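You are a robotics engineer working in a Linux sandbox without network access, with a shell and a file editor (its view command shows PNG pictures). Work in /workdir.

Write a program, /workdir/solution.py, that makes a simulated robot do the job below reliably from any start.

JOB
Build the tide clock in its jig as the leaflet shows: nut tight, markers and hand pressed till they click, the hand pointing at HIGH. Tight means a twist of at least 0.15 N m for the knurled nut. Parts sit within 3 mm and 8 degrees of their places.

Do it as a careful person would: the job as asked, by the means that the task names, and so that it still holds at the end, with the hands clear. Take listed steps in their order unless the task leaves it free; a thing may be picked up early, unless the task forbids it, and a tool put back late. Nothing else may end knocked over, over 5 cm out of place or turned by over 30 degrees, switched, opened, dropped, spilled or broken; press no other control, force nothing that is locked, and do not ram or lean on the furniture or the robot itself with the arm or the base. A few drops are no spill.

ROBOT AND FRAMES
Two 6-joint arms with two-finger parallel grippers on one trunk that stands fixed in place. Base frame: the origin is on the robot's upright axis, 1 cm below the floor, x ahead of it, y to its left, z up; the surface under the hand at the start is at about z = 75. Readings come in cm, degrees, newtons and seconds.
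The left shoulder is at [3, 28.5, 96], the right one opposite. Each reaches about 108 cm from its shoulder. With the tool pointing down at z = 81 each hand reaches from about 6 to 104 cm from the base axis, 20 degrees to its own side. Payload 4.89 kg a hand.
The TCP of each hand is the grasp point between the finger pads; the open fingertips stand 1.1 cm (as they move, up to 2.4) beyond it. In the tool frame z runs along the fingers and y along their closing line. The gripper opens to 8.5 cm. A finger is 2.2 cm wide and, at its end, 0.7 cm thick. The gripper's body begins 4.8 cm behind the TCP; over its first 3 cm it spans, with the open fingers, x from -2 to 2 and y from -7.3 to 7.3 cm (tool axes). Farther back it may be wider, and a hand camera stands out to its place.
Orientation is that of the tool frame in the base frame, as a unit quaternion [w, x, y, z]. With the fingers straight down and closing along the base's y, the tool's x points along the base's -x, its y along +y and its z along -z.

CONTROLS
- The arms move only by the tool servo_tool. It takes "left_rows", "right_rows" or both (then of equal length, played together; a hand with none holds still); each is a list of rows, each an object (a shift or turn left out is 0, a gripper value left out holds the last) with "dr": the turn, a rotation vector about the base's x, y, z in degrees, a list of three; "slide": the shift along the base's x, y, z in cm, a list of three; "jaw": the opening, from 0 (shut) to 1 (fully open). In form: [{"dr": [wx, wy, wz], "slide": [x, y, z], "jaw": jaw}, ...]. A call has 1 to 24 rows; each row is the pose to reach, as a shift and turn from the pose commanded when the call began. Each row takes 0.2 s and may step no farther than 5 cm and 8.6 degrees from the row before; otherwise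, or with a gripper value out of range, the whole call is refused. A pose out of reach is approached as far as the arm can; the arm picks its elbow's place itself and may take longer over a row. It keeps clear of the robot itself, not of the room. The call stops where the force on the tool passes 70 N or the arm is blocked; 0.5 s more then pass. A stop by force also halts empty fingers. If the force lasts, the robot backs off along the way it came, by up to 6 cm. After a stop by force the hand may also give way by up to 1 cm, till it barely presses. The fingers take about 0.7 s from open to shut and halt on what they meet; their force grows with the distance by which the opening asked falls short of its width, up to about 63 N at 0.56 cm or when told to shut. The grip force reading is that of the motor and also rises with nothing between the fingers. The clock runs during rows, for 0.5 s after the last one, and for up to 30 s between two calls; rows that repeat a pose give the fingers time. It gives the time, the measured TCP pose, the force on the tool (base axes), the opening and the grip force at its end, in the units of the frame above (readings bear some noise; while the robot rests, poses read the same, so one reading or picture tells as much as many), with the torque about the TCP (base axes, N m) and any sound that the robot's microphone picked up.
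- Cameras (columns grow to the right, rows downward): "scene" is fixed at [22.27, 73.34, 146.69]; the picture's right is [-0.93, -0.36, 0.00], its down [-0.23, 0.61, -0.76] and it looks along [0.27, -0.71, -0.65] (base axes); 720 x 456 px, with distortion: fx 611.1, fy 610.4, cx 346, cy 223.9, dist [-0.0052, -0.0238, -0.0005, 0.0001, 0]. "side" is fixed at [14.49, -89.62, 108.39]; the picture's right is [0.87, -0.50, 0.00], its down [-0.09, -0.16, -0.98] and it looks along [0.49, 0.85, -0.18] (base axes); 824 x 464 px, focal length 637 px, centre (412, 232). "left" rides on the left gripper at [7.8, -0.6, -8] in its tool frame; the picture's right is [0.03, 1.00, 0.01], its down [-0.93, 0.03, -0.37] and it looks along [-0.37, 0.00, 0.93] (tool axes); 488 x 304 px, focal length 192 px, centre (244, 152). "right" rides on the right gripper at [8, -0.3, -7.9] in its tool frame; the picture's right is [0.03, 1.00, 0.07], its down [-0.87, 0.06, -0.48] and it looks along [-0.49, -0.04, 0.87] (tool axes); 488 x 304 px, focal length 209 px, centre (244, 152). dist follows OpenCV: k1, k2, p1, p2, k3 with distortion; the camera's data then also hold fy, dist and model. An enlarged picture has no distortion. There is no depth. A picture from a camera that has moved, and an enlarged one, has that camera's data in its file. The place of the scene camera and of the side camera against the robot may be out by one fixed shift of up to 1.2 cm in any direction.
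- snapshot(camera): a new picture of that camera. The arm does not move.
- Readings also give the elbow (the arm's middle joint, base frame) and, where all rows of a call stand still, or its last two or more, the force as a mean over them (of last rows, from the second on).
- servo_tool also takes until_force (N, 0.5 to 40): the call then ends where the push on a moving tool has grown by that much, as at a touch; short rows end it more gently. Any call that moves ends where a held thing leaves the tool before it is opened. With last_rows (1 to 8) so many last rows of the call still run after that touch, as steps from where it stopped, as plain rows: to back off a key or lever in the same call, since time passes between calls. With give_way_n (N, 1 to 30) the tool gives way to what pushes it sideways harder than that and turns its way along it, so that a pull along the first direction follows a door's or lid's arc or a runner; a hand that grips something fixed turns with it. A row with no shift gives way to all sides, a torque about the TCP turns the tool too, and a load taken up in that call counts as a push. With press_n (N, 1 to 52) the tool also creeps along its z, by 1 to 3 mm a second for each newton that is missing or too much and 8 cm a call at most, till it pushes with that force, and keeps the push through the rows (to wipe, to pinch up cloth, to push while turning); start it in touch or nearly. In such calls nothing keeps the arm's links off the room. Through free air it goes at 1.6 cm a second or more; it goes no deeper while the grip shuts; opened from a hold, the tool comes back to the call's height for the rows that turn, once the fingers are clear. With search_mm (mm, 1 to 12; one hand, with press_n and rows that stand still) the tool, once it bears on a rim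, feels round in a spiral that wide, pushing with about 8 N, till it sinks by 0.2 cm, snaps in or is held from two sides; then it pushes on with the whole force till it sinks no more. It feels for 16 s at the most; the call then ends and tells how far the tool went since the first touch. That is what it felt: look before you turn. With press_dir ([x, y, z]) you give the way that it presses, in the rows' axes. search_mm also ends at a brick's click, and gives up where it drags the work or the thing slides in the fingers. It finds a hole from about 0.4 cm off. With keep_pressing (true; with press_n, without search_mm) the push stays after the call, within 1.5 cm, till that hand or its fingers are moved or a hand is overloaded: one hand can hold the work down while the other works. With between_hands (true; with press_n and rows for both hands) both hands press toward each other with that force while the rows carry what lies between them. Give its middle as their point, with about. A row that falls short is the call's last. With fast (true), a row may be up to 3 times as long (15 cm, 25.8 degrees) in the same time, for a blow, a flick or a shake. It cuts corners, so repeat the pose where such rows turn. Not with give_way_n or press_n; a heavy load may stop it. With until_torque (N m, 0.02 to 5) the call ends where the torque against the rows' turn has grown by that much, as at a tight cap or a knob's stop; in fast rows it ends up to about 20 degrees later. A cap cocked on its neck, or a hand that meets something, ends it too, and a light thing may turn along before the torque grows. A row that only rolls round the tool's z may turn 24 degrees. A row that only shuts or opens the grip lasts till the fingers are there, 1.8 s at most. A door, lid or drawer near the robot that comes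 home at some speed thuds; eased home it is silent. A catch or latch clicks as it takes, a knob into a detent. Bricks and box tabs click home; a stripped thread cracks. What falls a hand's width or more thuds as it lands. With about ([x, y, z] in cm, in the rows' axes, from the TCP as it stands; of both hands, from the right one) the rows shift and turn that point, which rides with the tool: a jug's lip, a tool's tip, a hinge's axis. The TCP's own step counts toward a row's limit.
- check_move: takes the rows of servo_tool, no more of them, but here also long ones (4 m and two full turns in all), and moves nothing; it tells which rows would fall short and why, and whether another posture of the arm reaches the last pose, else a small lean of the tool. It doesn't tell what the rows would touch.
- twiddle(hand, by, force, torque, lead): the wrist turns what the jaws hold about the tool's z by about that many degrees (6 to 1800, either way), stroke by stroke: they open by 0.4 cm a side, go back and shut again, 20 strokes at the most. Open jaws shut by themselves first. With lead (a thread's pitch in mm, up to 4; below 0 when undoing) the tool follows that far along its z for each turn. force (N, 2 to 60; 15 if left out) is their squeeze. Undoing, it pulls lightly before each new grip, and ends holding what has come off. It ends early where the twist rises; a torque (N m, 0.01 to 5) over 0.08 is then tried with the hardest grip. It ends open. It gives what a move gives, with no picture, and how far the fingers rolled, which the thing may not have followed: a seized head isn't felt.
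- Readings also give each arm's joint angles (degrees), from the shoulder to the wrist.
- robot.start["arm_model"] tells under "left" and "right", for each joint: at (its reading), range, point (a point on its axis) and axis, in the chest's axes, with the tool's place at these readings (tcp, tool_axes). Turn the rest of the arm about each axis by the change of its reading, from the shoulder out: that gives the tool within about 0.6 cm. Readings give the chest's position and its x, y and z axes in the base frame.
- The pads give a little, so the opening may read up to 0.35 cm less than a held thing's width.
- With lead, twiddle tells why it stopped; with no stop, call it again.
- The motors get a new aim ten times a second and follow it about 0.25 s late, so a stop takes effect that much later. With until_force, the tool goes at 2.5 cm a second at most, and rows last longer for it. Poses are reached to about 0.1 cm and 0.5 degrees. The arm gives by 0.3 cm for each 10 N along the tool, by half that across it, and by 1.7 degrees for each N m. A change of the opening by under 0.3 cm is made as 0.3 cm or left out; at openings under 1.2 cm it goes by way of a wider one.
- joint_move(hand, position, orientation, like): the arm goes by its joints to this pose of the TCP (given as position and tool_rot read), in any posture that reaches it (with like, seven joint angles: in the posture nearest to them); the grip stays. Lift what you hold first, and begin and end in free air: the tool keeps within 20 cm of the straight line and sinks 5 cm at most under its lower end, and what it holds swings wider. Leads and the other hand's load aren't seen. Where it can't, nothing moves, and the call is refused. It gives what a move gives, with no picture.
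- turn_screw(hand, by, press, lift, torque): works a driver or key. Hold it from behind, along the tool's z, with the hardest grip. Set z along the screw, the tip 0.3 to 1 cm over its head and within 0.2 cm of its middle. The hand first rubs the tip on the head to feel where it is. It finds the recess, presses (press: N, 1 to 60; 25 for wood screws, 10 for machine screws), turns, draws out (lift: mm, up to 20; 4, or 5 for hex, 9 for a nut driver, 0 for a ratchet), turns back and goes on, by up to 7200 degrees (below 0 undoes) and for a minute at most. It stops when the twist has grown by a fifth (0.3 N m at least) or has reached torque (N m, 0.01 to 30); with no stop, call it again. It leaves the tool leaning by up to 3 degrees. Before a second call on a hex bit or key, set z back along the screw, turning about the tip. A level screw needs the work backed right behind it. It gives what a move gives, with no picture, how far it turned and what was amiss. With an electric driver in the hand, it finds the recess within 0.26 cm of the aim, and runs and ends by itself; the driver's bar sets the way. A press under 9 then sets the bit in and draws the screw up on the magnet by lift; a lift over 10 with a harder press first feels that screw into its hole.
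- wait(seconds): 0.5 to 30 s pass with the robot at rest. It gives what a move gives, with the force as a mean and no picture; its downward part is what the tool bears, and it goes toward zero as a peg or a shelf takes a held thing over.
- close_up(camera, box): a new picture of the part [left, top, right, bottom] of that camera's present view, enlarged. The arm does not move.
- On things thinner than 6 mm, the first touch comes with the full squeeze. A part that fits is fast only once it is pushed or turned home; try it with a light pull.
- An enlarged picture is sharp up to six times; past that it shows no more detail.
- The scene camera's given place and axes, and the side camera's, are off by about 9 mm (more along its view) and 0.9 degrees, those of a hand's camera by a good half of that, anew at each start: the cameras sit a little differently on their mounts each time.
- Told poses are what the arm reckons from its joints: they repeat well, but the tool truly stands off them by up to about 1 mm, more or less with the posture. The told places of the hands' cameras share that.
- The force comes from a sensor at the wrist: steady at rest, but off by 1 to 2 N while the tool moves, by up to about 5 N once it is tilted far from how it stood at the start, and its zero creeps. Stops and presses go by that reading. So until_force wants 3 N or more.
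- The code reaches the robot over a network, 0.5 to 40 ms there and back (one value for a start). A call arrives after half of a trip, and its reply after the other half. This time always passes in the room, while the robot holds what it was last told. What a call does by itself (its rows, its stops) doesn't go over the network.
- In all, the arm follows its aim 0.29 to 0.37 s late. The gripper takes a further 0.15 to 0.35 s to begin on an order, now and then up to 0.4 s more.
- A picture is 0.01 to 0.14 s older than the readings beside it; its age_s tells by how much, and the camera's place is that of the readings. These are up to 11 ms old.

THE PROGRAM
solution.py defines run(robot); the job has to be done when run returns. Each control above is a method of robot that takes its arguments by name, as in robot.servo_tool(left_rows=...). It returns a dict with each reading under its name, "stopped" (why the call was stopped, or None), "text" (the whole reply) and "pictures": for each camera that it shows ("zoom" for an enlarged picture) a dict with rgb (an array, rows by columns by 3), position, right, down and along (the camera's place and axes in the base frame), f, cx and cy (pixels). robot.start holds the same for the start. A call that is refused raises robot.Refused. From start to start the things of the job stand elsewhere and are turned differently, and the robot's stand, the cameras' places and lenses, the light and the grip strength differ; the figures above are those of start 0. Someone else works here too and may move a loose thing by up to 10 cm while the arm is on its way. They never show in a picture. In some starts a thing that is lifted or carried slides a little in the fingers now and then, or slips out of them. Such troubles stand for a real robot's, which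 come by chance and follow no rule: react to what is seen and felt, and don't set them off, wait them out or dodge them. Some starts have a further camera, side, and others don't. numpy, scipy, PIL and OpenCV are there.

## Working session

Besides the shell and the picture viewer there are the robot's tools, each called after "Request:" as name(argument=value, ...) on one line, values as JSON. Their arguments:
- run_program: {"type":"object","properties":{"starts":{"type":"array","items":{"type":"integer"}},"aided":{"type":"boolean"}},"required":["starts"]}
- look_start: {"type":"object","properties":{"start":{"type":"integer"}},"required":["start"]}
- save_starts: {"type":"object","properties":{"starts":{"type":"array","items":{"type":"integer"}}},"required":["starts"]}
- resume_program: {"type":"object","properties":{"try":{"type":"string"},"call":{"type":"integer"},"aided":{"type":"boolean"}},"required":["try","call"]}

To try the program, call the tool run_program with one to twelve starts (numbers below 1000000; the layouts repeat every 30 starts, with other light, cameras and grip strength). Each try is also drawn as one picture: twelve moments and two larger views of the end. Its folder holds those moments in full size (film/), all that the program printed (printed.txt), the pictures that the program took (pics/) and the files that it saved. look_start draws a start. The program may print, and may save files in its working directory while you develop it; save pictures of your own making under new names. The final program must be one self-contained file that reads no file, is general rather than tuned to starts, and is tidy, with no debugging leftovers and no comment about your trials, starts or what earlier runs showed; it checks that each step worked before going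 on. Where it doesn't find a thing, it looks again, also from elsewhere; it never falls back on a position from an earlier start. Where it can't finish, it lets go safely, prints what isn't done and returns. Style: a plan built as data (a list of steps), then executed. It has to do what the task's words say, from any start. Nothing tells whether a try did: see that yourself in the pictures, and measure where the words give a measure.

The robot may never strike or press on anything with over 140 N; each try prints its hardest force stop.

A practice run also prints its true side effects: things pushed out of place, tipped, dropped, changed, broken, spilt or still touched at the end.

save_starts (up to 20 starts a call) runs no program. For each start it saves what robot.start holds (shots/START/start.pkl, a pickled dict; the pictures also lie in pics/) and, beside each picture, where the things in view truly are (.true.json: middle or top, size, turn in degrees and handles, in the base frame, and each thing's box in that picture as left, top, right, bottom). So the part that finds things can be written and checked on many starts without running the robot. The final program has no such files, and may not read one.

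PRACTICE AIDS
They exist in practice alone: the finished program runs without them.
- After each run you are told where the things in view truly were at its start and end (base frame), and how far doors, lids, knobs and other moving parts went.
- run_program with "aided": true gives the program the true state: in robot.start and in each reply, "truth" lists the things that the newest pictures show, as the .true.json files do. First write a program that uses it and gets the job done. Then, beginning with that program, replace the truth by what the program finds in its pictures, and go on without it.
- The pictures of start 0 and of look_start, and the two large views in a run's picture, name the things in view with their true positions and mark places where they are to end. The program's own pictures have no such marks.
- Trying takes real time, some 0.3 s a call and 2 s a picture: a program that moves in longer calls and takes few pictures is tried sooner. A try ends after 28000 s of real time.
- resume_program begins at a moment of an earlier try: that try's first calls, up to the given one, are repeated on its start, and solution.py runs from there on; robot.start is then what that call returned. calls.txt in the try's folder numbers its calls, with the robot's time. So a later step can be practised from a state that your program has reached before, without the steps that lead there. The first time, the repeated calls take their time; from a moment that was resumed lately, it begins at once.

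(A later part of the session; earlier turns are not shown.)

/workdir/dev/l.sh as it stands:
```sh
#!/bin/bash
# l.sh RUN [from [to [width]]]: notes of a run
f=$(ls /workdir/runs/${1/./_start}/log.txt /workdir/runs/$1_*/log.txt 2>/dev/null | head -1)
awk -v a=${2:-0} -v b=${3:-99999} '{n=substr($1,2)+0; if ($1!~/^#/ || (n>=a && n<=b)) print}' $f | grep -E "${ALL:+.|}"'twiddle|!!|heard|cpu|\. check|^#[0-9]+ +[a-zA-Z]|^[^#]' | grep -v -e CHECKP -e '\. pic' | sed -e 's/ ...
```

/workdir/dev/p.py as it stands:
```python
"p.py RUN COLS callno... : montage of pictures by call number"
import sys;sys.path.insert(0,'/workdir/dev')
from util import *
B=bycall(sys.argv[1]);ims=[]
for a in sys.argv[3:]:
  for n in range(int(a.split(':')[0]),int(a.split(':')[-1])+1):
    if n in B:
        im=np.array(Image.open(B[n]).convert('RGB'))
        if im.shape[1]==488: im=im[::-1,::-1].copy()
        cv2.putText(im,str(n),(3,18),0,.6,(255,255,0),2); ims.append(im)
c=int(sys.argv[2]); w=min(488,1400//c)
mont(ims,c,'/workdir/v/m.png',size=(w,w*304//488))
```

View /workdir/runs/036_start78/film.png

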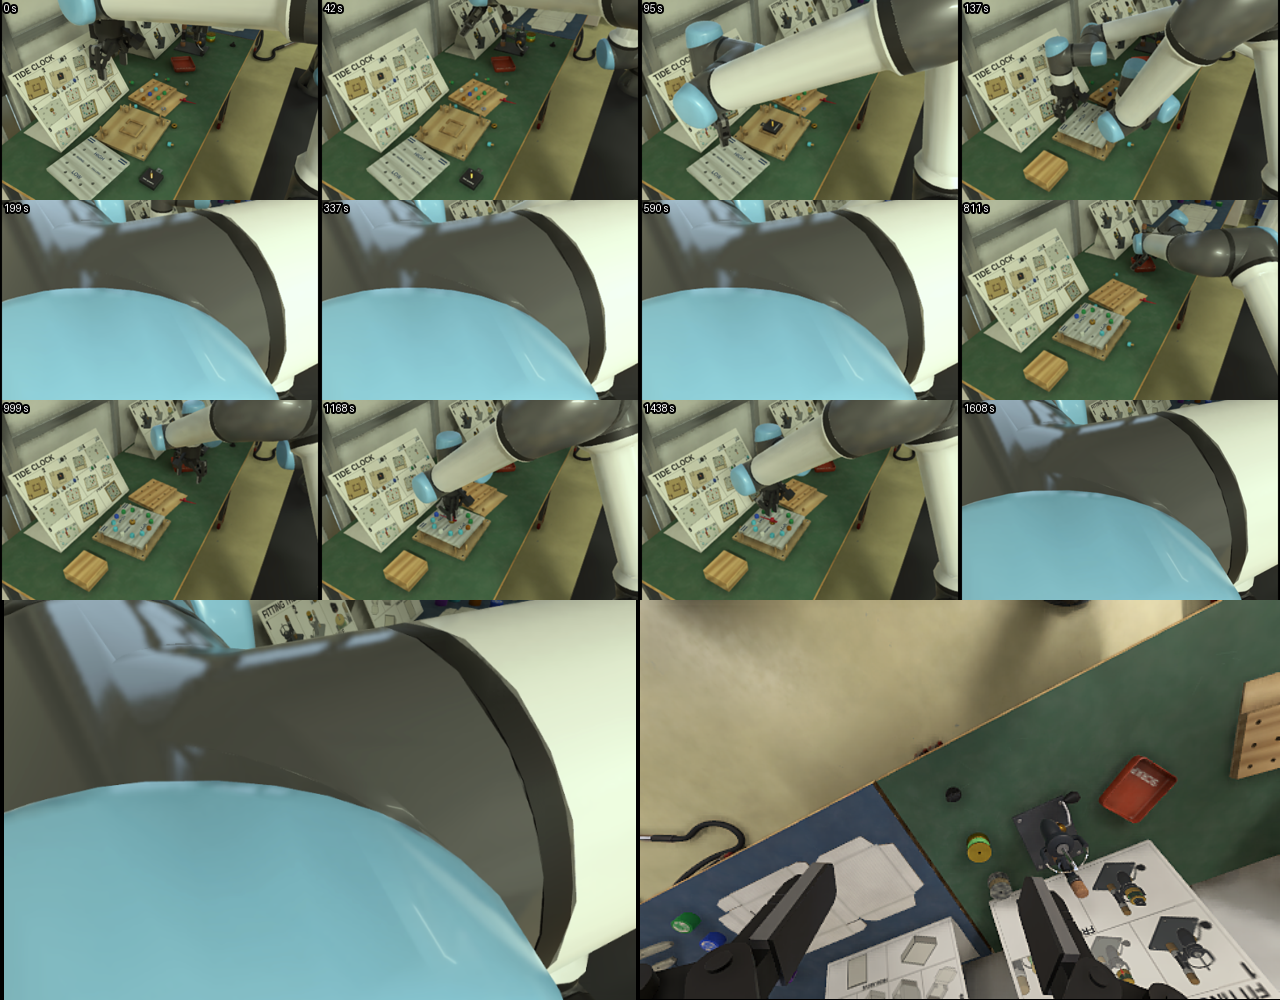

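```bash
cd /workdir && grep -E "STEP|proud|pressed|dial meas| seat " runs/036_start78/log.txt | sed -e 's/  */ /g' | cut -c1-70 | paste -sd'|' | cut -c1-3500; n=$(grep "STEP press the hand" runs/036_start78/log.txt | cut -d' ' -f1 | tr -d '#'); ALL=1 dev/l.sh 036.78 $n $((n+85)) 150 | cut -c1-150
```

```text
#47 STEP set the movement into the jig|#80 STEP lay the dial over the movement|#86 dial measured left <[61.78 37.45 79.03] yaw-98.1 tilt0.3> 0.995|#125 dial measured left <[61.63 13.83 77.62] yaw3.2 tilt0.2> 0.975|#125 STEP look over the small parts|#165 STEP put the washer on|#175 seat [-0.04 -0.03 -0.01] 0.807|#189 STEP screw the nut tight|#205 seat [-0.03 -0.02 -0.01] 0.784|#231 dial measured right <[61.7 13.8 77.64] yaw3.8 tilt0.3> 0.968|#231 STEP press the blue marker in at 12 o'clock|#241 seat [-0.02 -0.04 -0. ] 0.874|#253 proud 0.077|#257 pressed -0.065|#258 STEP press the white marker in at 3 o'clock|#268 seat [-0.03 -0.06 -0. ] 0.590|#280 proud 0.055|#284 pressed -0.086|#285 STEP press the brown marker in at 6 o'clock|#295 seat [ 0.01 -0.01 -0. ] 0.966|#307 proud 0.055|#311 pressed -0.055|#312 STEP press the white marker in at 9 o'clock|#327 seat [ 0.09 -0.03 0. ] 0.590|#337 proud 0.075|#341 pressed -0.085|#342 STEP press the green marker in at 1 o'clock|#352 seat [-0.03 -0.06 -0. ] 0.460|#364 proud 0.085|#368 pressed -0.035|#369 STEP press the green marker in at 2 o'clock|#386 seat [-0.01 -0. -0. ] 0.350|#396 proud 0.076|#400 pressed -0.093|#401 STEP press the green marker in at 4 o'clock|#415 dial measured left <[61.73 13.76 77.61] yaw3.4 tilt0.2> 0.785|#426 seat [-0.03 0. -0.01] 0.310|#436 proud 0.064|#440 pressed -0.065|#441 STEP press the green marker in at 5 o'clock|#457 seat [-0.06 0.05 -0.01] 0.446|#469 proud 0.065|#473 pressed -0.054|#474 STEP press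 the aqua marker in at 7 o'clock|#484 seat [ 0.01 0.1 -0.01] 0.385|#496 proud 0.063|#499 pressed -0.047|#500 STEP press the aqua marker in at 8 o'clock|#517 seat [ 0.05 -0.01 0.01] 0.570|#527 proud 0.105|#531 pressed -0.044|#532 STEP press the aqua marker in at 10 o'clock|#566 seat [ 0.05 -0.03 0. ] 0.292|#576 proud 0.065|#580 pressed -0.015|#581 STEP press the aqua marker in at 11 o'clock|#616 seat [ 0. 0. -0.] 0.380|#626 proud 0.082|#630 pressed -0.038|#631 STEP press the hand on, pointing at HIGH|#649 seat [-0.01 0.01 0. ] 0.112|#698 seat [-0.04 0. -0. ] 0.206|#751 seat [-0.03 -0.02 -0. ] 0.085|#813 proud -0.073|#824 pressed -0.121|#843 seat [-0.01 0. -0. ] 0.036|#879 proud -0.101|#890 pressed -0.101|#909 seat [-0.01 -0. -0. ] 0.036|#964 proud -0.091|#975 pressed -0.101|#994 seat [0.01 0.02 0. ] 0.043|#1047 proud -0.092|#1058 pressed -0.103|#1077 seat [-0.01 0. -0. ] 0.029
#631 . t996.1 L[67.47 17.49 84.32] F[-0.4 0.1 -0.1] T[-0.03 -0.03 -0.02] w0.0 g34.9 
#631 STEP press the hand on, pointing at HIGH
#633 . t998.9 L[ 52.52 -13.41 85.86] F[-0.1 -0.1 0.6] T[ 0. -0.01 -0.02] w8.51 g0.0 
#636 . t1002.5 L[ 54.44 -12.36 85.84] F[-0.8 0.3 0.7] T[-0.07 -0.08 -0.02] w8.51 g0.1 
#637 made out hand <[ 52.98 -12.19 73.72] yaw-168.0 tilt0.0> 0.859 [1.27 0.27]
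#640 . t1005.5 L[ 53.01 -12.18 79.42] F[0.5 0.3 0.9] T[-0.06 0.1 -0.01] w2.53 g0.1 
#640 take hand <[ 52.98 -12.19 73.72] yaw-168.0 tilt0.0> left <[ 52.98 -12.19 76.47] yaw147.0 tilt180.0> 26.501 2.484 True
#641 stands hand [ 0.04 -0.06 0. ] 0.762
#642 . t1008.8 {'until_force': 4} L[ 53.01 -12.19 76.66] F[-0.3 0.8 1.6] T[-0.11 -0.04 -0.01] w2.53 g0.2 {'stopped': 'stopped in row 13 (left hand): F
#643 . t1009.8 L[ 53.01 -12.2 76.73] F[-0.2 0.5 0.8] T[-0.08 -0.01 -0.01] w2.53 g0.1 
#644 . t1011.0 L[ 53.01 -12.19 76.72] F[-0.2 0.5 0.7] T[-0.09 -0.02 -0.01] w1.36 g18.4 
#644 gripped 1.360 1.384
#645 . t1013.3 L[ 53.02 -12.21 79.94] F[-0.4 0.4 -0.1] T[-0.08 -0.03 -0.03] w1.36 g18.1 
#647 . t1018.4 L[60.93 11.42 84.82] F[0.1 0.7 0.2] T[-0.12 0.04 -0.02] w1.36 g18.1 
#648 . t1019.8 L[61.71 13.76 84.83] F[-0.3 -0.3 1.1] T[ 0. -0.02 -0.02] w1.36 g18.3 
#648 bring hand <[61.71 13.77 82.16] yaw-41.5 tilt179.9>
#649 regauge hand [-0.05 -0.33 0.4 ] 0.955 0.837
#649 seat [-0.01 0.01 0. ] 0.112
#650 . t1021.6 L[61.56 13.47 83.97] F[0.2 0.2 0.9] T[-0.05 0.07 0.01] w1.36 g18.5 
#651 . t1023.0 L[61.57 13.47 83.45] F[-0.5 0.6 1.2] T[-0.11 -0.04 0. ] w1.36 g18.7 
#652 . t1024.6 L[61.59 13.46 82.72] F[-0.3 0.1 0.4] T[-0.04 -0.01 -0.01] w1.36 g18.6 
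#653 . t1025.9 L[61.57 13.46 82.44] F[-0.2 -0.1 0.6] T[-0.03 -0.01 0.01] w1.36 g18.9 
#654 . t1026.9 L[61.58 13.44 82.36] F[-0.3 0.2 1.8] T[-0.06 -0.03 0.01] w1.36 g18.9 
#654 felt [0. 0. 0.] [0. 0. 0.] -0.228 -0.250 [ 0.2 -0.4 0.6]
#655 . t1028.0 L[61.58 13.44 82.35] F[0.1 0. 1.9] T[-0.06 0. 0.01] w1.36 g17.7 
#656 . t1029.2 L[61.58 13.44 82.35] F[-0.4 -0.1 0.9] T[-0.05 -0.04 0.01] w2.29 g0.0 
#657 . t1031.0 L[61.55 13.44 85.54] F[ 0.3 0.1 -0.2] T[-0.02 0.06 -0.03] w2.29 g0.0 
#659 . t1032.6 L[57.94 17.29 88.97] F[ 0. -1.5 1.4] T[0.21 0.05 0.03] w8.51 g0.0 
#660 hand <[-0.06 0.03 0. ] yaw-20.0 tilt0.0> 0.373
#660 SETBACK press the hand on, pointing at HIGH Setback('the hand is not seen on the spindle') fit_hand hand_error
#662 . t1033.8 L[57.95 17.27 92.31] F[-0.2 -1.5 0.8] T[0.21 0.03 0.03] w8.51 g0.1 
#663 stands hand [-0.08 0.02 0. ] 0.141
#665 . t1036.0 L[60.59 22.05 86.12] F[-1. -2.2 2. ] T[ 0.4 -0.06 0.11] w8.51 g0.1 
#668 . t1039.0 L[62.94 14.39 89.62] F[0.1 0.4 1. ] T[-0.09 0.06 -0.03] w8.51 g0.0 
#669 made out hand <[61.79 13.51 79.51] axis-99 tilt90.0> 0.651 [1.13 0.23]
#671 . t1043.3 L[62.41 12.76 84.5 ] F[-0.6 0.5 0.6] T[-0.09 -0.08 0. ] w2.4 g0.0 
#671 take hand <[61.79 13.51 79.51] axis-99 tilt90.0> left <[62.38 12.73 81.56] yaw171.1 tilt180.0> -5.410 2.454 False
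#672 stands hand [-0.08 0.02 0. ] 0.670
#673 . t1046.6 {'until_force': 4} L[62.4 12.76 81.53] F[-0.3 -0.3 1.1] T[ 0.02 -0.02 0. ] w2.4 g0.0 
#674 . t1052.3 L[62.43 12.92 81.56] F[0.6 7.5 1.8] T[-0.05 -0.01 -0.08] w1.61 g26.3 
#674 gripped 1.610 1.384
#675 . t1055.1 L[62.41 12.71 84.81] F[0.7 0.4 0.2] T[-0.06 0.11 -0.02] w1.43 g23.3 
#677 . t1060.2 L[44.09 18.31 79.48] F[-0.1 0.2 0.5] T[-0.06 0.02 -0.03] w1.43 g23.6 
#677 lay down hand <[43.39 18.8 74.95] axis-90 tilt89.8>
#678 . t1063.6 {'until_force': 4} L[44.11 18.32 76.66] F[0.2 0.4 0.6] T[-0.09 0.03 0. ] w1.32 g19.9 {'stopped': 'stopped in row 14 (left hand): FORCE'
#679 . t1064.7 L[44.12 18.32 76.68] F[-0.2 0.2 0.4] T[-0.07 -0.02 0. ] w1.32 g19.7 
#680 . t1065.9 L[44.12 18.32 76.68] F[0. 0.3 0.9] T[-0.08 0.01 -0.01] w2.24 g0.1 
#681 . t1067.7 L[44.09 18.3 79.89] F[0.2 0.1 0.5] T[-0.05 0.03 -0.03] w2.24 g0.1 
#683 . t1071.3 L[42.85 16.89 85.76] F[0.2 0.2 0.2] T[-0.05 0.08 -0.02] w8.51 g0.1 
#686 . t1075.5 L[44.73 18.4 85.73] F[-0.1 0. 0.9] T[-0.04 0.03 -0.02] w8.51 g0.1 
#687 made out hand <[43.31 18.87 74.36] axis-92 tilt90.0> 0.896 [1.3 0.26]
#690 . t1080.8 L[43.22 16.26 78.89] F[3.6 4.2 1.2] T[-0.58 0.42 0.43] w2.49 g0.1 
#690 take hand <[43.31 18.87 74.36] axis-92 tilt90.0> left <[43.23 16.3 75.87] axis88 tilt128.0> 24.710 2.484 True
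#691 stands hand [-0.04 0.01 0. ] 0.851
#692 . t1084.5 {'until_force': 4} L[43.22 16.27 76.02] F[3.7 4.6 2.6] T[-0.73 0.44 0.44] w2.49 g0.3 {'stopped': 'stopped in row 14 (left hand): FORCE'
#693 . t1085.5 L[43.22 16.26 76.12] F[3.5 4.3 1.4] T[-0.64 0.41 0.39] w2.49 g0.0 
#694 . t1087.0 L[43.22 16.25 76.12] F[3.7 4. 1.5] T[-0.63 0.43 0.41] w1.36 g18.7 
#694 gripped 1.360 1.384
#695 . t1089.2 L[43.2 16.28 79.29] F[3.7 3.7 0.7] T[-0.5 0.43 0.41] w1.36 g18.0 
#697 . t1093.3 L[61.46 15.49 84.48] F[-1.4 -1.8 1. ] T[ 0.26 -0.1 0.15] w1.36 g18.6 
#697 bring hand <[61.44 15.49 81.78] axis-80 tilt142.2>
#698 regauge hand [ 0.01 -0.18 -0. ] 0.996 0.871
#698 seat [-0.04 0. -0. ] 0.206
#699 . t1095.4 L[61.66 15.57 83.23] F[-0.8 -1.6 1.3] T[ 0.28 -0.03 0.08] w1.36 g19.0 
#700 . t1096.9 L[61.69 15.51 82.83] F[-2.4 -1.7 7.6] T[ 0.23 -0.02 0.12] w1.36 g18.3 
#701 . t1098.5 L[61.73 15.45 82.77] F[-2.3 -3.1 21.9] T[-0.01 -0.04 0.12] w1.36 g18.8 
#701 felt [0. 0. 0.] [0. 0. 0.] 1.012 0.150 [ 0.1 -1.4 14.3]
#702 . t1099.8 L[61.61 15.52 82.79] F[-1.1 -1.5 1.9] T[ 0.26 -0.01 0.07] w1.36 g18.1 
#703 . t1101.0 L[61.83 15.51 82.78] F[-4.3 -1.7 7.2] T[0.16 0.05 0.04] w1.36 g18.9 
#704 . t1102.6 L[61.9 15.49 82.72] F[-4.4 -3.2 20.9] T[-0.12 -0.01 0.08] w1.36 g18.3 
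#705 . t1103.7 L[61.91 15.49 82.72] F[-4.4 -3.2 21.1] T[-0.11 -0.02 0.09] w1.36 g18.7 
#706 . t1104.7 L[61.92 15.49 82.72] F[-5.4 -2.2 20. ] T[-0.08 0.07 0.03] w1.36 g18.8 
#706 felt [0.22 0. 0. ] [ 0.22 -0.06 0. ] 0.959 0.150 [-1.1 -0.5 12.8]
#707 . t1105.9 L[61.88 15.45 82.82] F[-1. -1.3 1.4] T[ 0.25 -0.07 0.09] w1.36 g18.6 
#708 . t1107.2 L[61.76 15.62 82.75] F[-0.1 -3.7 4.4] T[ 0.22 -0.06 0.11] w1.36 g18.0 
#709 . t1108.8 L[61.77 15.66 82.72] F[-2. -5.6 20.7] T[-0.07 0.07 0.06] w1.36 g18.5 
#710 . t1109.8 L[61.77 15.66 82.72] F[-1.9 -2.2 21.4] T[0. 0.03 0.08] w1.36 g18.6 
#711 . t1110.9 L[61.76 15.67 82.72] F[ 0.1 -4.6 20.9] T[-0.08 -0.02 0.11] w1.36 g18.6 
#711 felt [0.11 0.19 0. ] [0.04 0.18 0. ] 0.965 0.150 [ 0.2 -0.9 16.5]
#712 . t1112.1 L[61.65 15.67 82.8 ] F[-0.5 -1.4 1.3] T[0.26 0.01 0.09] w1.36 g18.7 
#713 . t1113.4 L[61.54 15.65 82.61] F[-0.9 -2. 2. ] T[ 0.39 -0.03 0.12] w1.36 g18.7 
#714 . t1115.0 L[61.46 15.73 82.03] F[-2.3 -1.5 4. ] T[ 0.18 -0.08 0.11] w1.36 g18.7 
#715 . t1116.2 L[61.48 15.73 81.92] F[-2.9 -1.3 9.8] T[ 0.12 -0.01 0.01] w1.36 g18.9 
#716 . t1117.3 L[61.48 15.72 81.92] F[-2.8 -1. 9.7] T[0.08 0. 0.01] w1.36 g19.1 
 File "solution.py", line 2424, in run
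 persist(b,step)
 ~~~~~~~^^^^^^^^
 File "solution.py", line 2336, in persist
 raise Setback("could not " + step.title)
<run_path>.Setback: could not press the hand on, pointing at HIGH
```

```bash
cd /workdir && python dev/p.py 036.78 3 634 637 641 649 660 663 698 ; dev/l.sh 036.78 716 850 150 | head -50
```

```text
#718 felt [-0.11 0.19 0. ] [-0.22 0.24 0. ] 0.139 -0.200 [ 1.8 -0.9 8.3]
#724 hand <[-0.11 0.34 0. ] yaw2.7 tilt0.0> 0.839
#729 . t1137.9 L[61.71 13.67 82.01] F[-5.1 -0.2 10. ] T[0. 0.05 0.02] w1.36 g39.7 {'heard': 'snap'}
#730 hand <[-0.12 0.24 0. ] yaw12.1 tilt0.0> 0.378
#730 SETBACK press the hand on, pointing at HIGH Setback('the hand is not seen on the spindle') fit_hand aim_hand hand_error
#735 stands hand [-0.07 -0.02 0. ] 0.197
#741 made out hand <[61.53 14.07 79.42] yaw5.9 tilt0.0> 0.860 [1.19 0.25]
#744 take hand <[61.53 14.07 79.42] yaw5.9 tilt0.0> left <[61.53 14.07 82.17] yaw170.9 tilt180.0> 14.824 2.484 True
#745 stands hand [-0.02 0.02 0. ] 0.843
#747 gripped 1.410 1.384
#750 bring hand <[61.75 13.75 81.92] yaw168.3 tilt180.0>
#751 regauge hand [-0.01 0.04 -0.01] 1.029 0.878
#751 seat [-0.03 -0.02 -0. ] 0.085
#758 felt [0. 0. 0.] [-0.14 0.06 0. ] 0.348 -0.200 [ 0.4 -0.2 13.5]
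#763 felt [0.22 0. 0. ] [0.12 0.04 0. ] 0.628 0.150 [-0.6 -1.2 11.1]
#768 felt [0.11 0.19 0. ] [0.05 0.22 0. ] 0.408 0.150 [-0.1 -1.1 8. ]
#774 felt [-0.11 0.19 0. ] [-0.22 0.21 0. ] 0.348 -0.200 [-0.2 0.6 14.6]
#779 felt [-0.22 0. 0. ] [-0.23 0.07 0. ] 0.268 -0.200 [-0.1 0.1 12.1]
#785 felt [-0.11 -0.19 0. ] [-0.24 -0.08 0. ] -0.212 -0.250 [ 2.6 -1.5 0.9]
#791 hand <[-0.07 -0.09 0. ] yaw2.6 tilt0.0> 0.925
#796 hand <[-0.01 -0.06 0. ] yaw2.6 tilt0.0> 0.893
#798 hand <[-0.04 0.01 0. ] yaw0.8 tilt0.0> 0.901
#813 proud -0.073
#823 !! . t1248.1 L[61.9 13.68 82.4 ] F[0.4 1.7 6.2] T[ 0.01 0.1 -0.01] w0.0 g32.8 {'stopped': 'stopped in row 2 (left hand): the force on the tool pa
#824 !! . t1249.2 L[61.9 13.68 82.4 ] F[-0.6 1.2 6.3] T[-0.07 0.11 -0.01] w0.0 g32.9 {'stops so far': '1, the hardest at 70 N'}
#824 pressed -0.121
#825 !! . t1250.2 L[61.84 13.69 85.27] F[0.3 1.1 0.2] T[-0.2 0.06 0. ] w0.0 g32.0 {'stops so far': '1, the hardest at 70 N'}
#825 SETBACK press the hand on, pointing at HIGH Setback('the hand did not click') fit_hand press_home
#826 !! . t1251.4 L[61.83 13.69 85.28] F[0.2 1.1 0.2] T[-0.2 0.06 -0.02] w0.59 g0.1 {'stops so far': '1, the hardest at 70 N'}
#827 !! . t1253.3 L[61.86 13.74 89.25] F[ 0.8 -0.1 0.5] T[ 0. 0.11 -0.04] w0.59 g0.1 {'stops so far': '1, the hardest at 70 N'}
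#829 !! . t1255.2 L[60.57 22.05 86.04] F[-0.5 -2. 1.6] T[ 0.35 -0.01 0.07] w8.47 g0.0 {'stops so far': '1, the hardest at 70 N'}
#832 !! . t1258.2 L[63.02 14.39 89.63] F[0.4 0.8 0.7] T[-0.15 0.09 -0.02] w8.47 g0.1 {'stops so far': '1, the hardest at 70 N'}
#833 made out hand <[61.77 13.68 78.79] yaw6.0 tilt0.0> 0.916 [1.26 0.26]
#836 !! . t1261.7 L[61.8 13.64 84.56] F[0.1 0.4 1.3] T[-0.1 0.02 -0.01] w2.44 g0.1 {'stops so far': '1, the hardest at 70 N'}
#836 take hand <[61.77 13.68 78.79] yaw6.0 tilt0.0> left <[61.77 13.68 81.54] yaw171.0 tilt180.0> 17.198 2.484 True
#837 stands hand [-0.01 0. 0. ] 0.918
#838 !! . t1265.2 {'until_force': 4} L[61.78 13.64 81.49] F[0.6 0.5 1.1] T[-0.11 0.09 0. ] w2.44 g0.0 {'stops so far': '1, the hardest at 70 N'}
#839 !! . t1266.6 L[61.79 13.66 81.5 ] F[0.2 0.6 0.8] T[-0.06 0.05 0.01] w1.36 g19.9 {'stops so far': '1, the hardest at 70 N'}
#839 gripped 1.360 1.384
#840 !! . t1268.8 L[61.73 13.67 84.68] F[ 0.1 0.3 -3.8] T[-0.1 0.02 -0.01] w1.36 g20.4 {'stops so far': '1, the hardest at 70 N'}
#842 !! . t1269.9 L[61.71 13.69 84.53] F[ 0.4 0.1 -2.7] T[-0.04 0.08 -0.03] w1.36 g19.8 {'stops so far': '1, the hardest at 70 N'}
#842 bring hand <[61.76 13.75 81.87] yaw168.5 tilt180.0>
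#843 regauge hand [ 0.05 -0.03 0.04] 1.031 0.891
#843 seat [-0.01 0. -0. ] 0.036
#844 !! . t1272.0 L[61.79 13.75 83.32] F[ 0.6 -0.1 -2.9] T[-0.01 0.1 -0.01] w1.36 g20.4 {'stops so far': '1, the hardest at 70 N'}
#845 !! . t1273.5 L[61.83 13.73 82.72] F[ 0.4 0.7 -2.9] T[-0.13 0.06 -0.01] w1.36 g20.6 {'stops so far': '1, the hardest at 70 N'}
#846 !! . t1275.1 L[61.91 13.74 82.35] F[ 1.1 -2.4 5.4] T[ 0.08 -0.09 0.14] w1.36 g20.5 {'stops so far': '1, the hardest at 70 N'}
#847 !! . t1276.1 L[61.77 13.65 82.04] F[-0.6 -1.6 -0.3] T[0.05 0.22 0.16] w1.36 g20.8 {'stops so far': '1, the hardest at 70 N'}
#848 !! . t1277.4 L[61.76 13.63 81.94] F[-0.5 -0.7 3.9] T[0.11 0.2 0.11] w1.36 g20.5 {'stops so far': '1, the hardest at 70 N'}
#849 !! . t1278.4 L[61.75 13.65 81.61] F[-1.3 1.8 -0.7] T[-0.19 0.12 0.11] w1.36 g19.9 {'stops so far': '1, the hardest at 70 N'}
```

View /workdir/v/m.png

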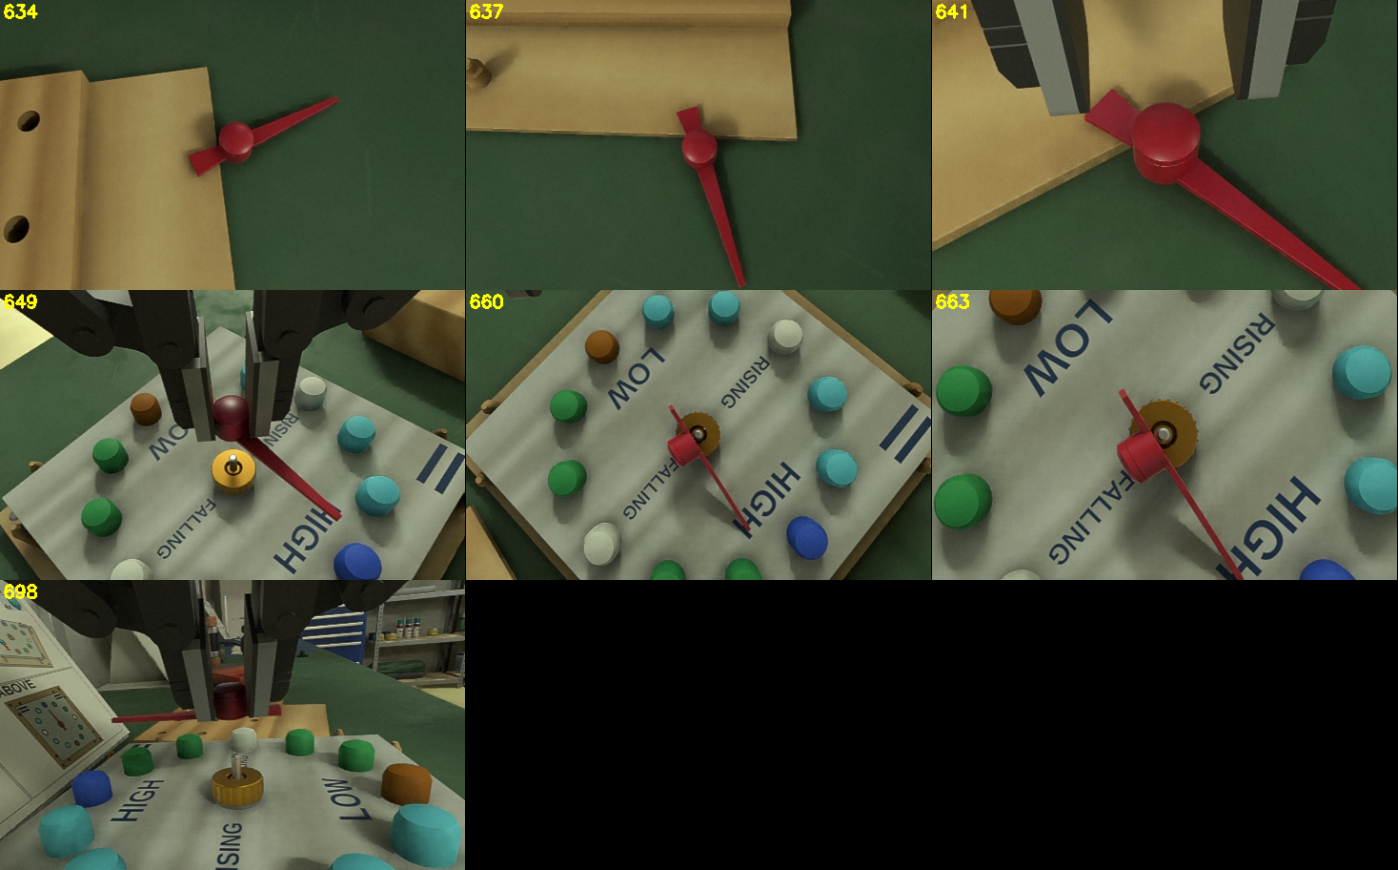

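```bash
cd /workdir && python dev/p.py 036.78 3 724 730 735 738 741 745; ALL=1 dev/l.sh 036.78 717 750 130 | head -40;  grep -h "regauge hand" runs/02[5-9]*/log.txt runs/03*/log.txt | cut -d' ' -f4- | paste -sd'|' | sed 's/  */ /g'
```

```text
#717 . t1118.3 L[61.48 15.72 81.92] F[-2.7 -1.4 9.3] T[ 0.08 -0.01 0.01] w1.36 g18.7 
#718 . t1119.3 L[61.47 15.73 81.91] F[ 0.9 -2.9 10.3] T[ 0.1 -0.11 0.07] w1.36 g17.6 
#718 felt [-0.11 0.19 0. ] [-0.22 0.24 0. ] 0.139 -0.200 [ 1.8 -0.9 8.3]
#719 . t1120.4 L[61.44 15.69 81.93] F[ 1.1 -0.6 2.1] T[ 0.26 -0.13 0.15] w1.36 g18.9 
#720 . t1121.6 L[61.41 15.68 81.91] F[-0.7 -1. 1.3] T[ 0.21 -0.03 0.06] w2.24 g0.0 
#721 . t1123.5 L[61.38 15.68 85.05] F[-1.1 -1.2 0.8] T[ 0.19 -0.08 0.09] w2.24 g0.0 
#723 . t1126.0 L[60.53 8.7 88.93] F[0.6 0.9 0.7] T[-0.18 0.13 0. ] w8.51 g0.1 
#724 hand <[-0.11 0.34 0. ] yaw2.7 tilt0.0> 0.839
#726 . t1131.2 L[61.57 13.08 84.7 ] F[0.1 0.5 0.7] T[-0.11 0.04 -0.02] w2.53 g0.1 
#727 . t1132.6 L[61.7 13.76 84.18] F[ 0.3 -0.3 0.6] T[0.01 0.07 0. ] w2.53 g0.0 
#728 . t1135.4 L[61.71 13.71 81.96] F[-1.5 0.2 7.6] T[0.07 0.11 0. ] w2.55 g0.2 
#729 . t1137.9 L[61.71 13.67 82.01] F[-5.1 -0.2 10. ] T[0. 0.05 0.02] w1.36 g39.7 {'heard': 'snap'}
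#730 hand <[-0.12 0.24 0. ] yaw12.1 tilt0.0> 0.378
#730 SETBACK press the hand on, pointing at HIGH Setback('the hand is not seen on the spindle') fit_hand aim_hand hand_error
#731 . t1140.0 L[61.7 13.67 82.01] F[-0.1 0.4 0.6] T[-0.1 0.02 0.01] w1.91 g0.0 
#732 . t1141.8 L[61.76 13.73 85.65] F[ 0.2 -0.3 0.2] T[ 0. 0.06 -0.02] w1.91 g0.0 
#734 . t1143.4 L[61.09 18.87 91.95] F[-0.7 -1. 1.2] T[ 0.18 -0.07 0.02] w8.51 g0.0 
#735 stands hand [-0.07 -0.02 0. ] 0.197
#737 . t1145.0 L[60.54 22.04 86.1 ] F[-1.1 -2.2 1.8] T[ 0.4 -0.05 0.11] w8.51 g0.1 
#740 . t1148.0 L[62.98 14.44 89.59] F[-0.1 0.9 0.8] T[-0.15 0.02 -0.04] w8.51 g0.0 
#741 made out hand <[61.53 14.07 79.42] yaw5.9 tilt0.0> 0.860 [1.19 0.25]
#744 . t1151.4 L[61.55 14.05 85.16] F[0.4 0.6 0.7] T[-0.1 0.09 -0.01] w2.53 g0.0 
#744 take hand <[61.53 14.07 79.42] yaw5.9 tilt0.0> left <[61.53 14.07 82.17] yaw170.9 tilt180.0> 14.824 2.484 True
#745 stands hand [-0.02 0.02 0. ] 0.843
#746 . t1154.7 {'until_force': 4} L[61.55 14.06 82.17] F[0. 0. 1.2] T[-0.01 0.03 0.01] w2.53 g0.2 
#747 . t1155.9 L[61.55 14.06 82.18] F[0.3 0.2 1.3] T[-0.06 0.05 0.01] w1.41 g19.4 
#747 gripped 1.410 1.384
#748 . t1158.2 L[61.46 14.08 85.3 ] F[ 0.8 0.5 -3.9] T[-0.09 0.15 -0.01] w1.41 g19.2 
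#750 . t1159.2 L[61.75 13.69 84.59] F[ 0.1 0.1 -2.9] T[-0.05 0.02 -0.01] w1.41 g19.6 
#750 bring hand <[61.75 13.75 81.92] yaw168.3 tilt180.0>
 File "solution.py", line 2424, in run
 persist(b,step)
 ~~~~~~~^^^^^^^^
 File "solution.py", line 2336, in persist
 raise Setback("could not " + step.title)
<run_path>.Setback: could not press the hand on, pointing at HIGH
[-0.01 -0.12 -0. ] 1.026 0.857 [-0.02 -0.11 -0.01] [-0.22 -3.26 -0.21] 0.881|[ 0.04 -0.08 0.03] 1.016 0.816 [ 0.03 -0.04 0.03] [-4.27 0. -1.33] 0.821|[-0.05 -0.05 -0.03] 0.974 1.000 [-0.03 -0.01 -0.02] [-8.45 4.92 -4. ] 1.000|[ 0.07 -0.05 0.05] 1.037 0.891 [ 0.07 -0.04 0.05] [-3.45 0.04 -1.19] 0.892|[ 0.03 -0.01 0.03] 0.962 0.925 [0.09 0.1 0.06] [ 0.45 9. -1.69] 0.903|[ 0.02 -0.1 0.02] 1.035 0.757 [ 0. -0.07 0. ] [-10.79 0.89 -3.09] 0.842|[ 0.02 -0.08 0.01] 1.022 0.860 [-0.02 -0.06 -0.02] [ 3.47 -8.52 0.42] 0.929|[0.05 0.03 0.04] 1.032 0.950 [0.05 0.03 0.03] [-0.47 -0.2 0.08] 0.950|[ 0.07 -0.1 0.05] 1.012 0.818 [ 0.07 -0.07 0.05] [-1.78 6.21 1.47] 0.878|[-0.04 -0.01 -0.03] 0.976 0.988 [-0.03 -0.01 -0.03] [0.52 0.6 0.17] 0.977|[0.06 0.04 0.05] 0.963 0.970|[-0.03 0.03 -0.02] 0.967 0.933|[-0.01 0.02 -0. ] 0.971 1.000|[-0.14 0.06 -0.11] 0.996 0.941|[0.09 0.13 0.07] 1.008 0.787|[0.02 0.16 0. ] 1.009 0.866|[-0.08 -0.03 -0.06] 0.975 1.000|[ 0. 0.02 -0. ] 1.041 0.939|[-0.03 -0.13 -0.03] 1.025 0.800|[0.07 0.02 0.06] 0.956 0.953|[-0.06 0.03 -0.05] 0.969 0.907|[0.17 0.02 0.13] 0.949 0.967|[0.06 0.1 0.03] 1.020 0.820|[-0.04 -0.01 -0.03] 0.960 0.951|[ 0.26 -0.07 0.19] 0.998 0.870|[ 0.01 -0.1 0.01] 1.016 0.873|[-0.03 -0.07 -0.02] 0.989 0.931|[-0.06 -0.09 -0.04] 1.022 0.805|[ 0.01 -0.09 0.01] 1.020 0.829|[-0.07 0. -0.05] 0.985 1.000|[ 0.13 -0.05 0.09] 1.025 0.816|[-0.05 -0.04 -0.04] 0.985 1.000|[-0.05 -0.33 0.4 ] 0.955 0.837|[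 0.01 -0.18 -0. ] 0.996 0.871|[-0.01 0.04 -0.01] 1.029 0.878|[ 0.05 -0.03 0.04] 1.031 0.891|[ 0.08 -0.01 0.06] 1.020 0.889|[ 0.08 -0.03 0.06] 1.022 0.898|[ 0.06 -0.02 0.04] 1.025 0.896|[0.02 0.13 0.01] 1.023 0.825|[0.04 0.08 0.03] 1.029 0.822|[0.01 0.01 0.01] 0.977 1.000|[-0.02 -0.1 -0.03] 1.045 0.857
```

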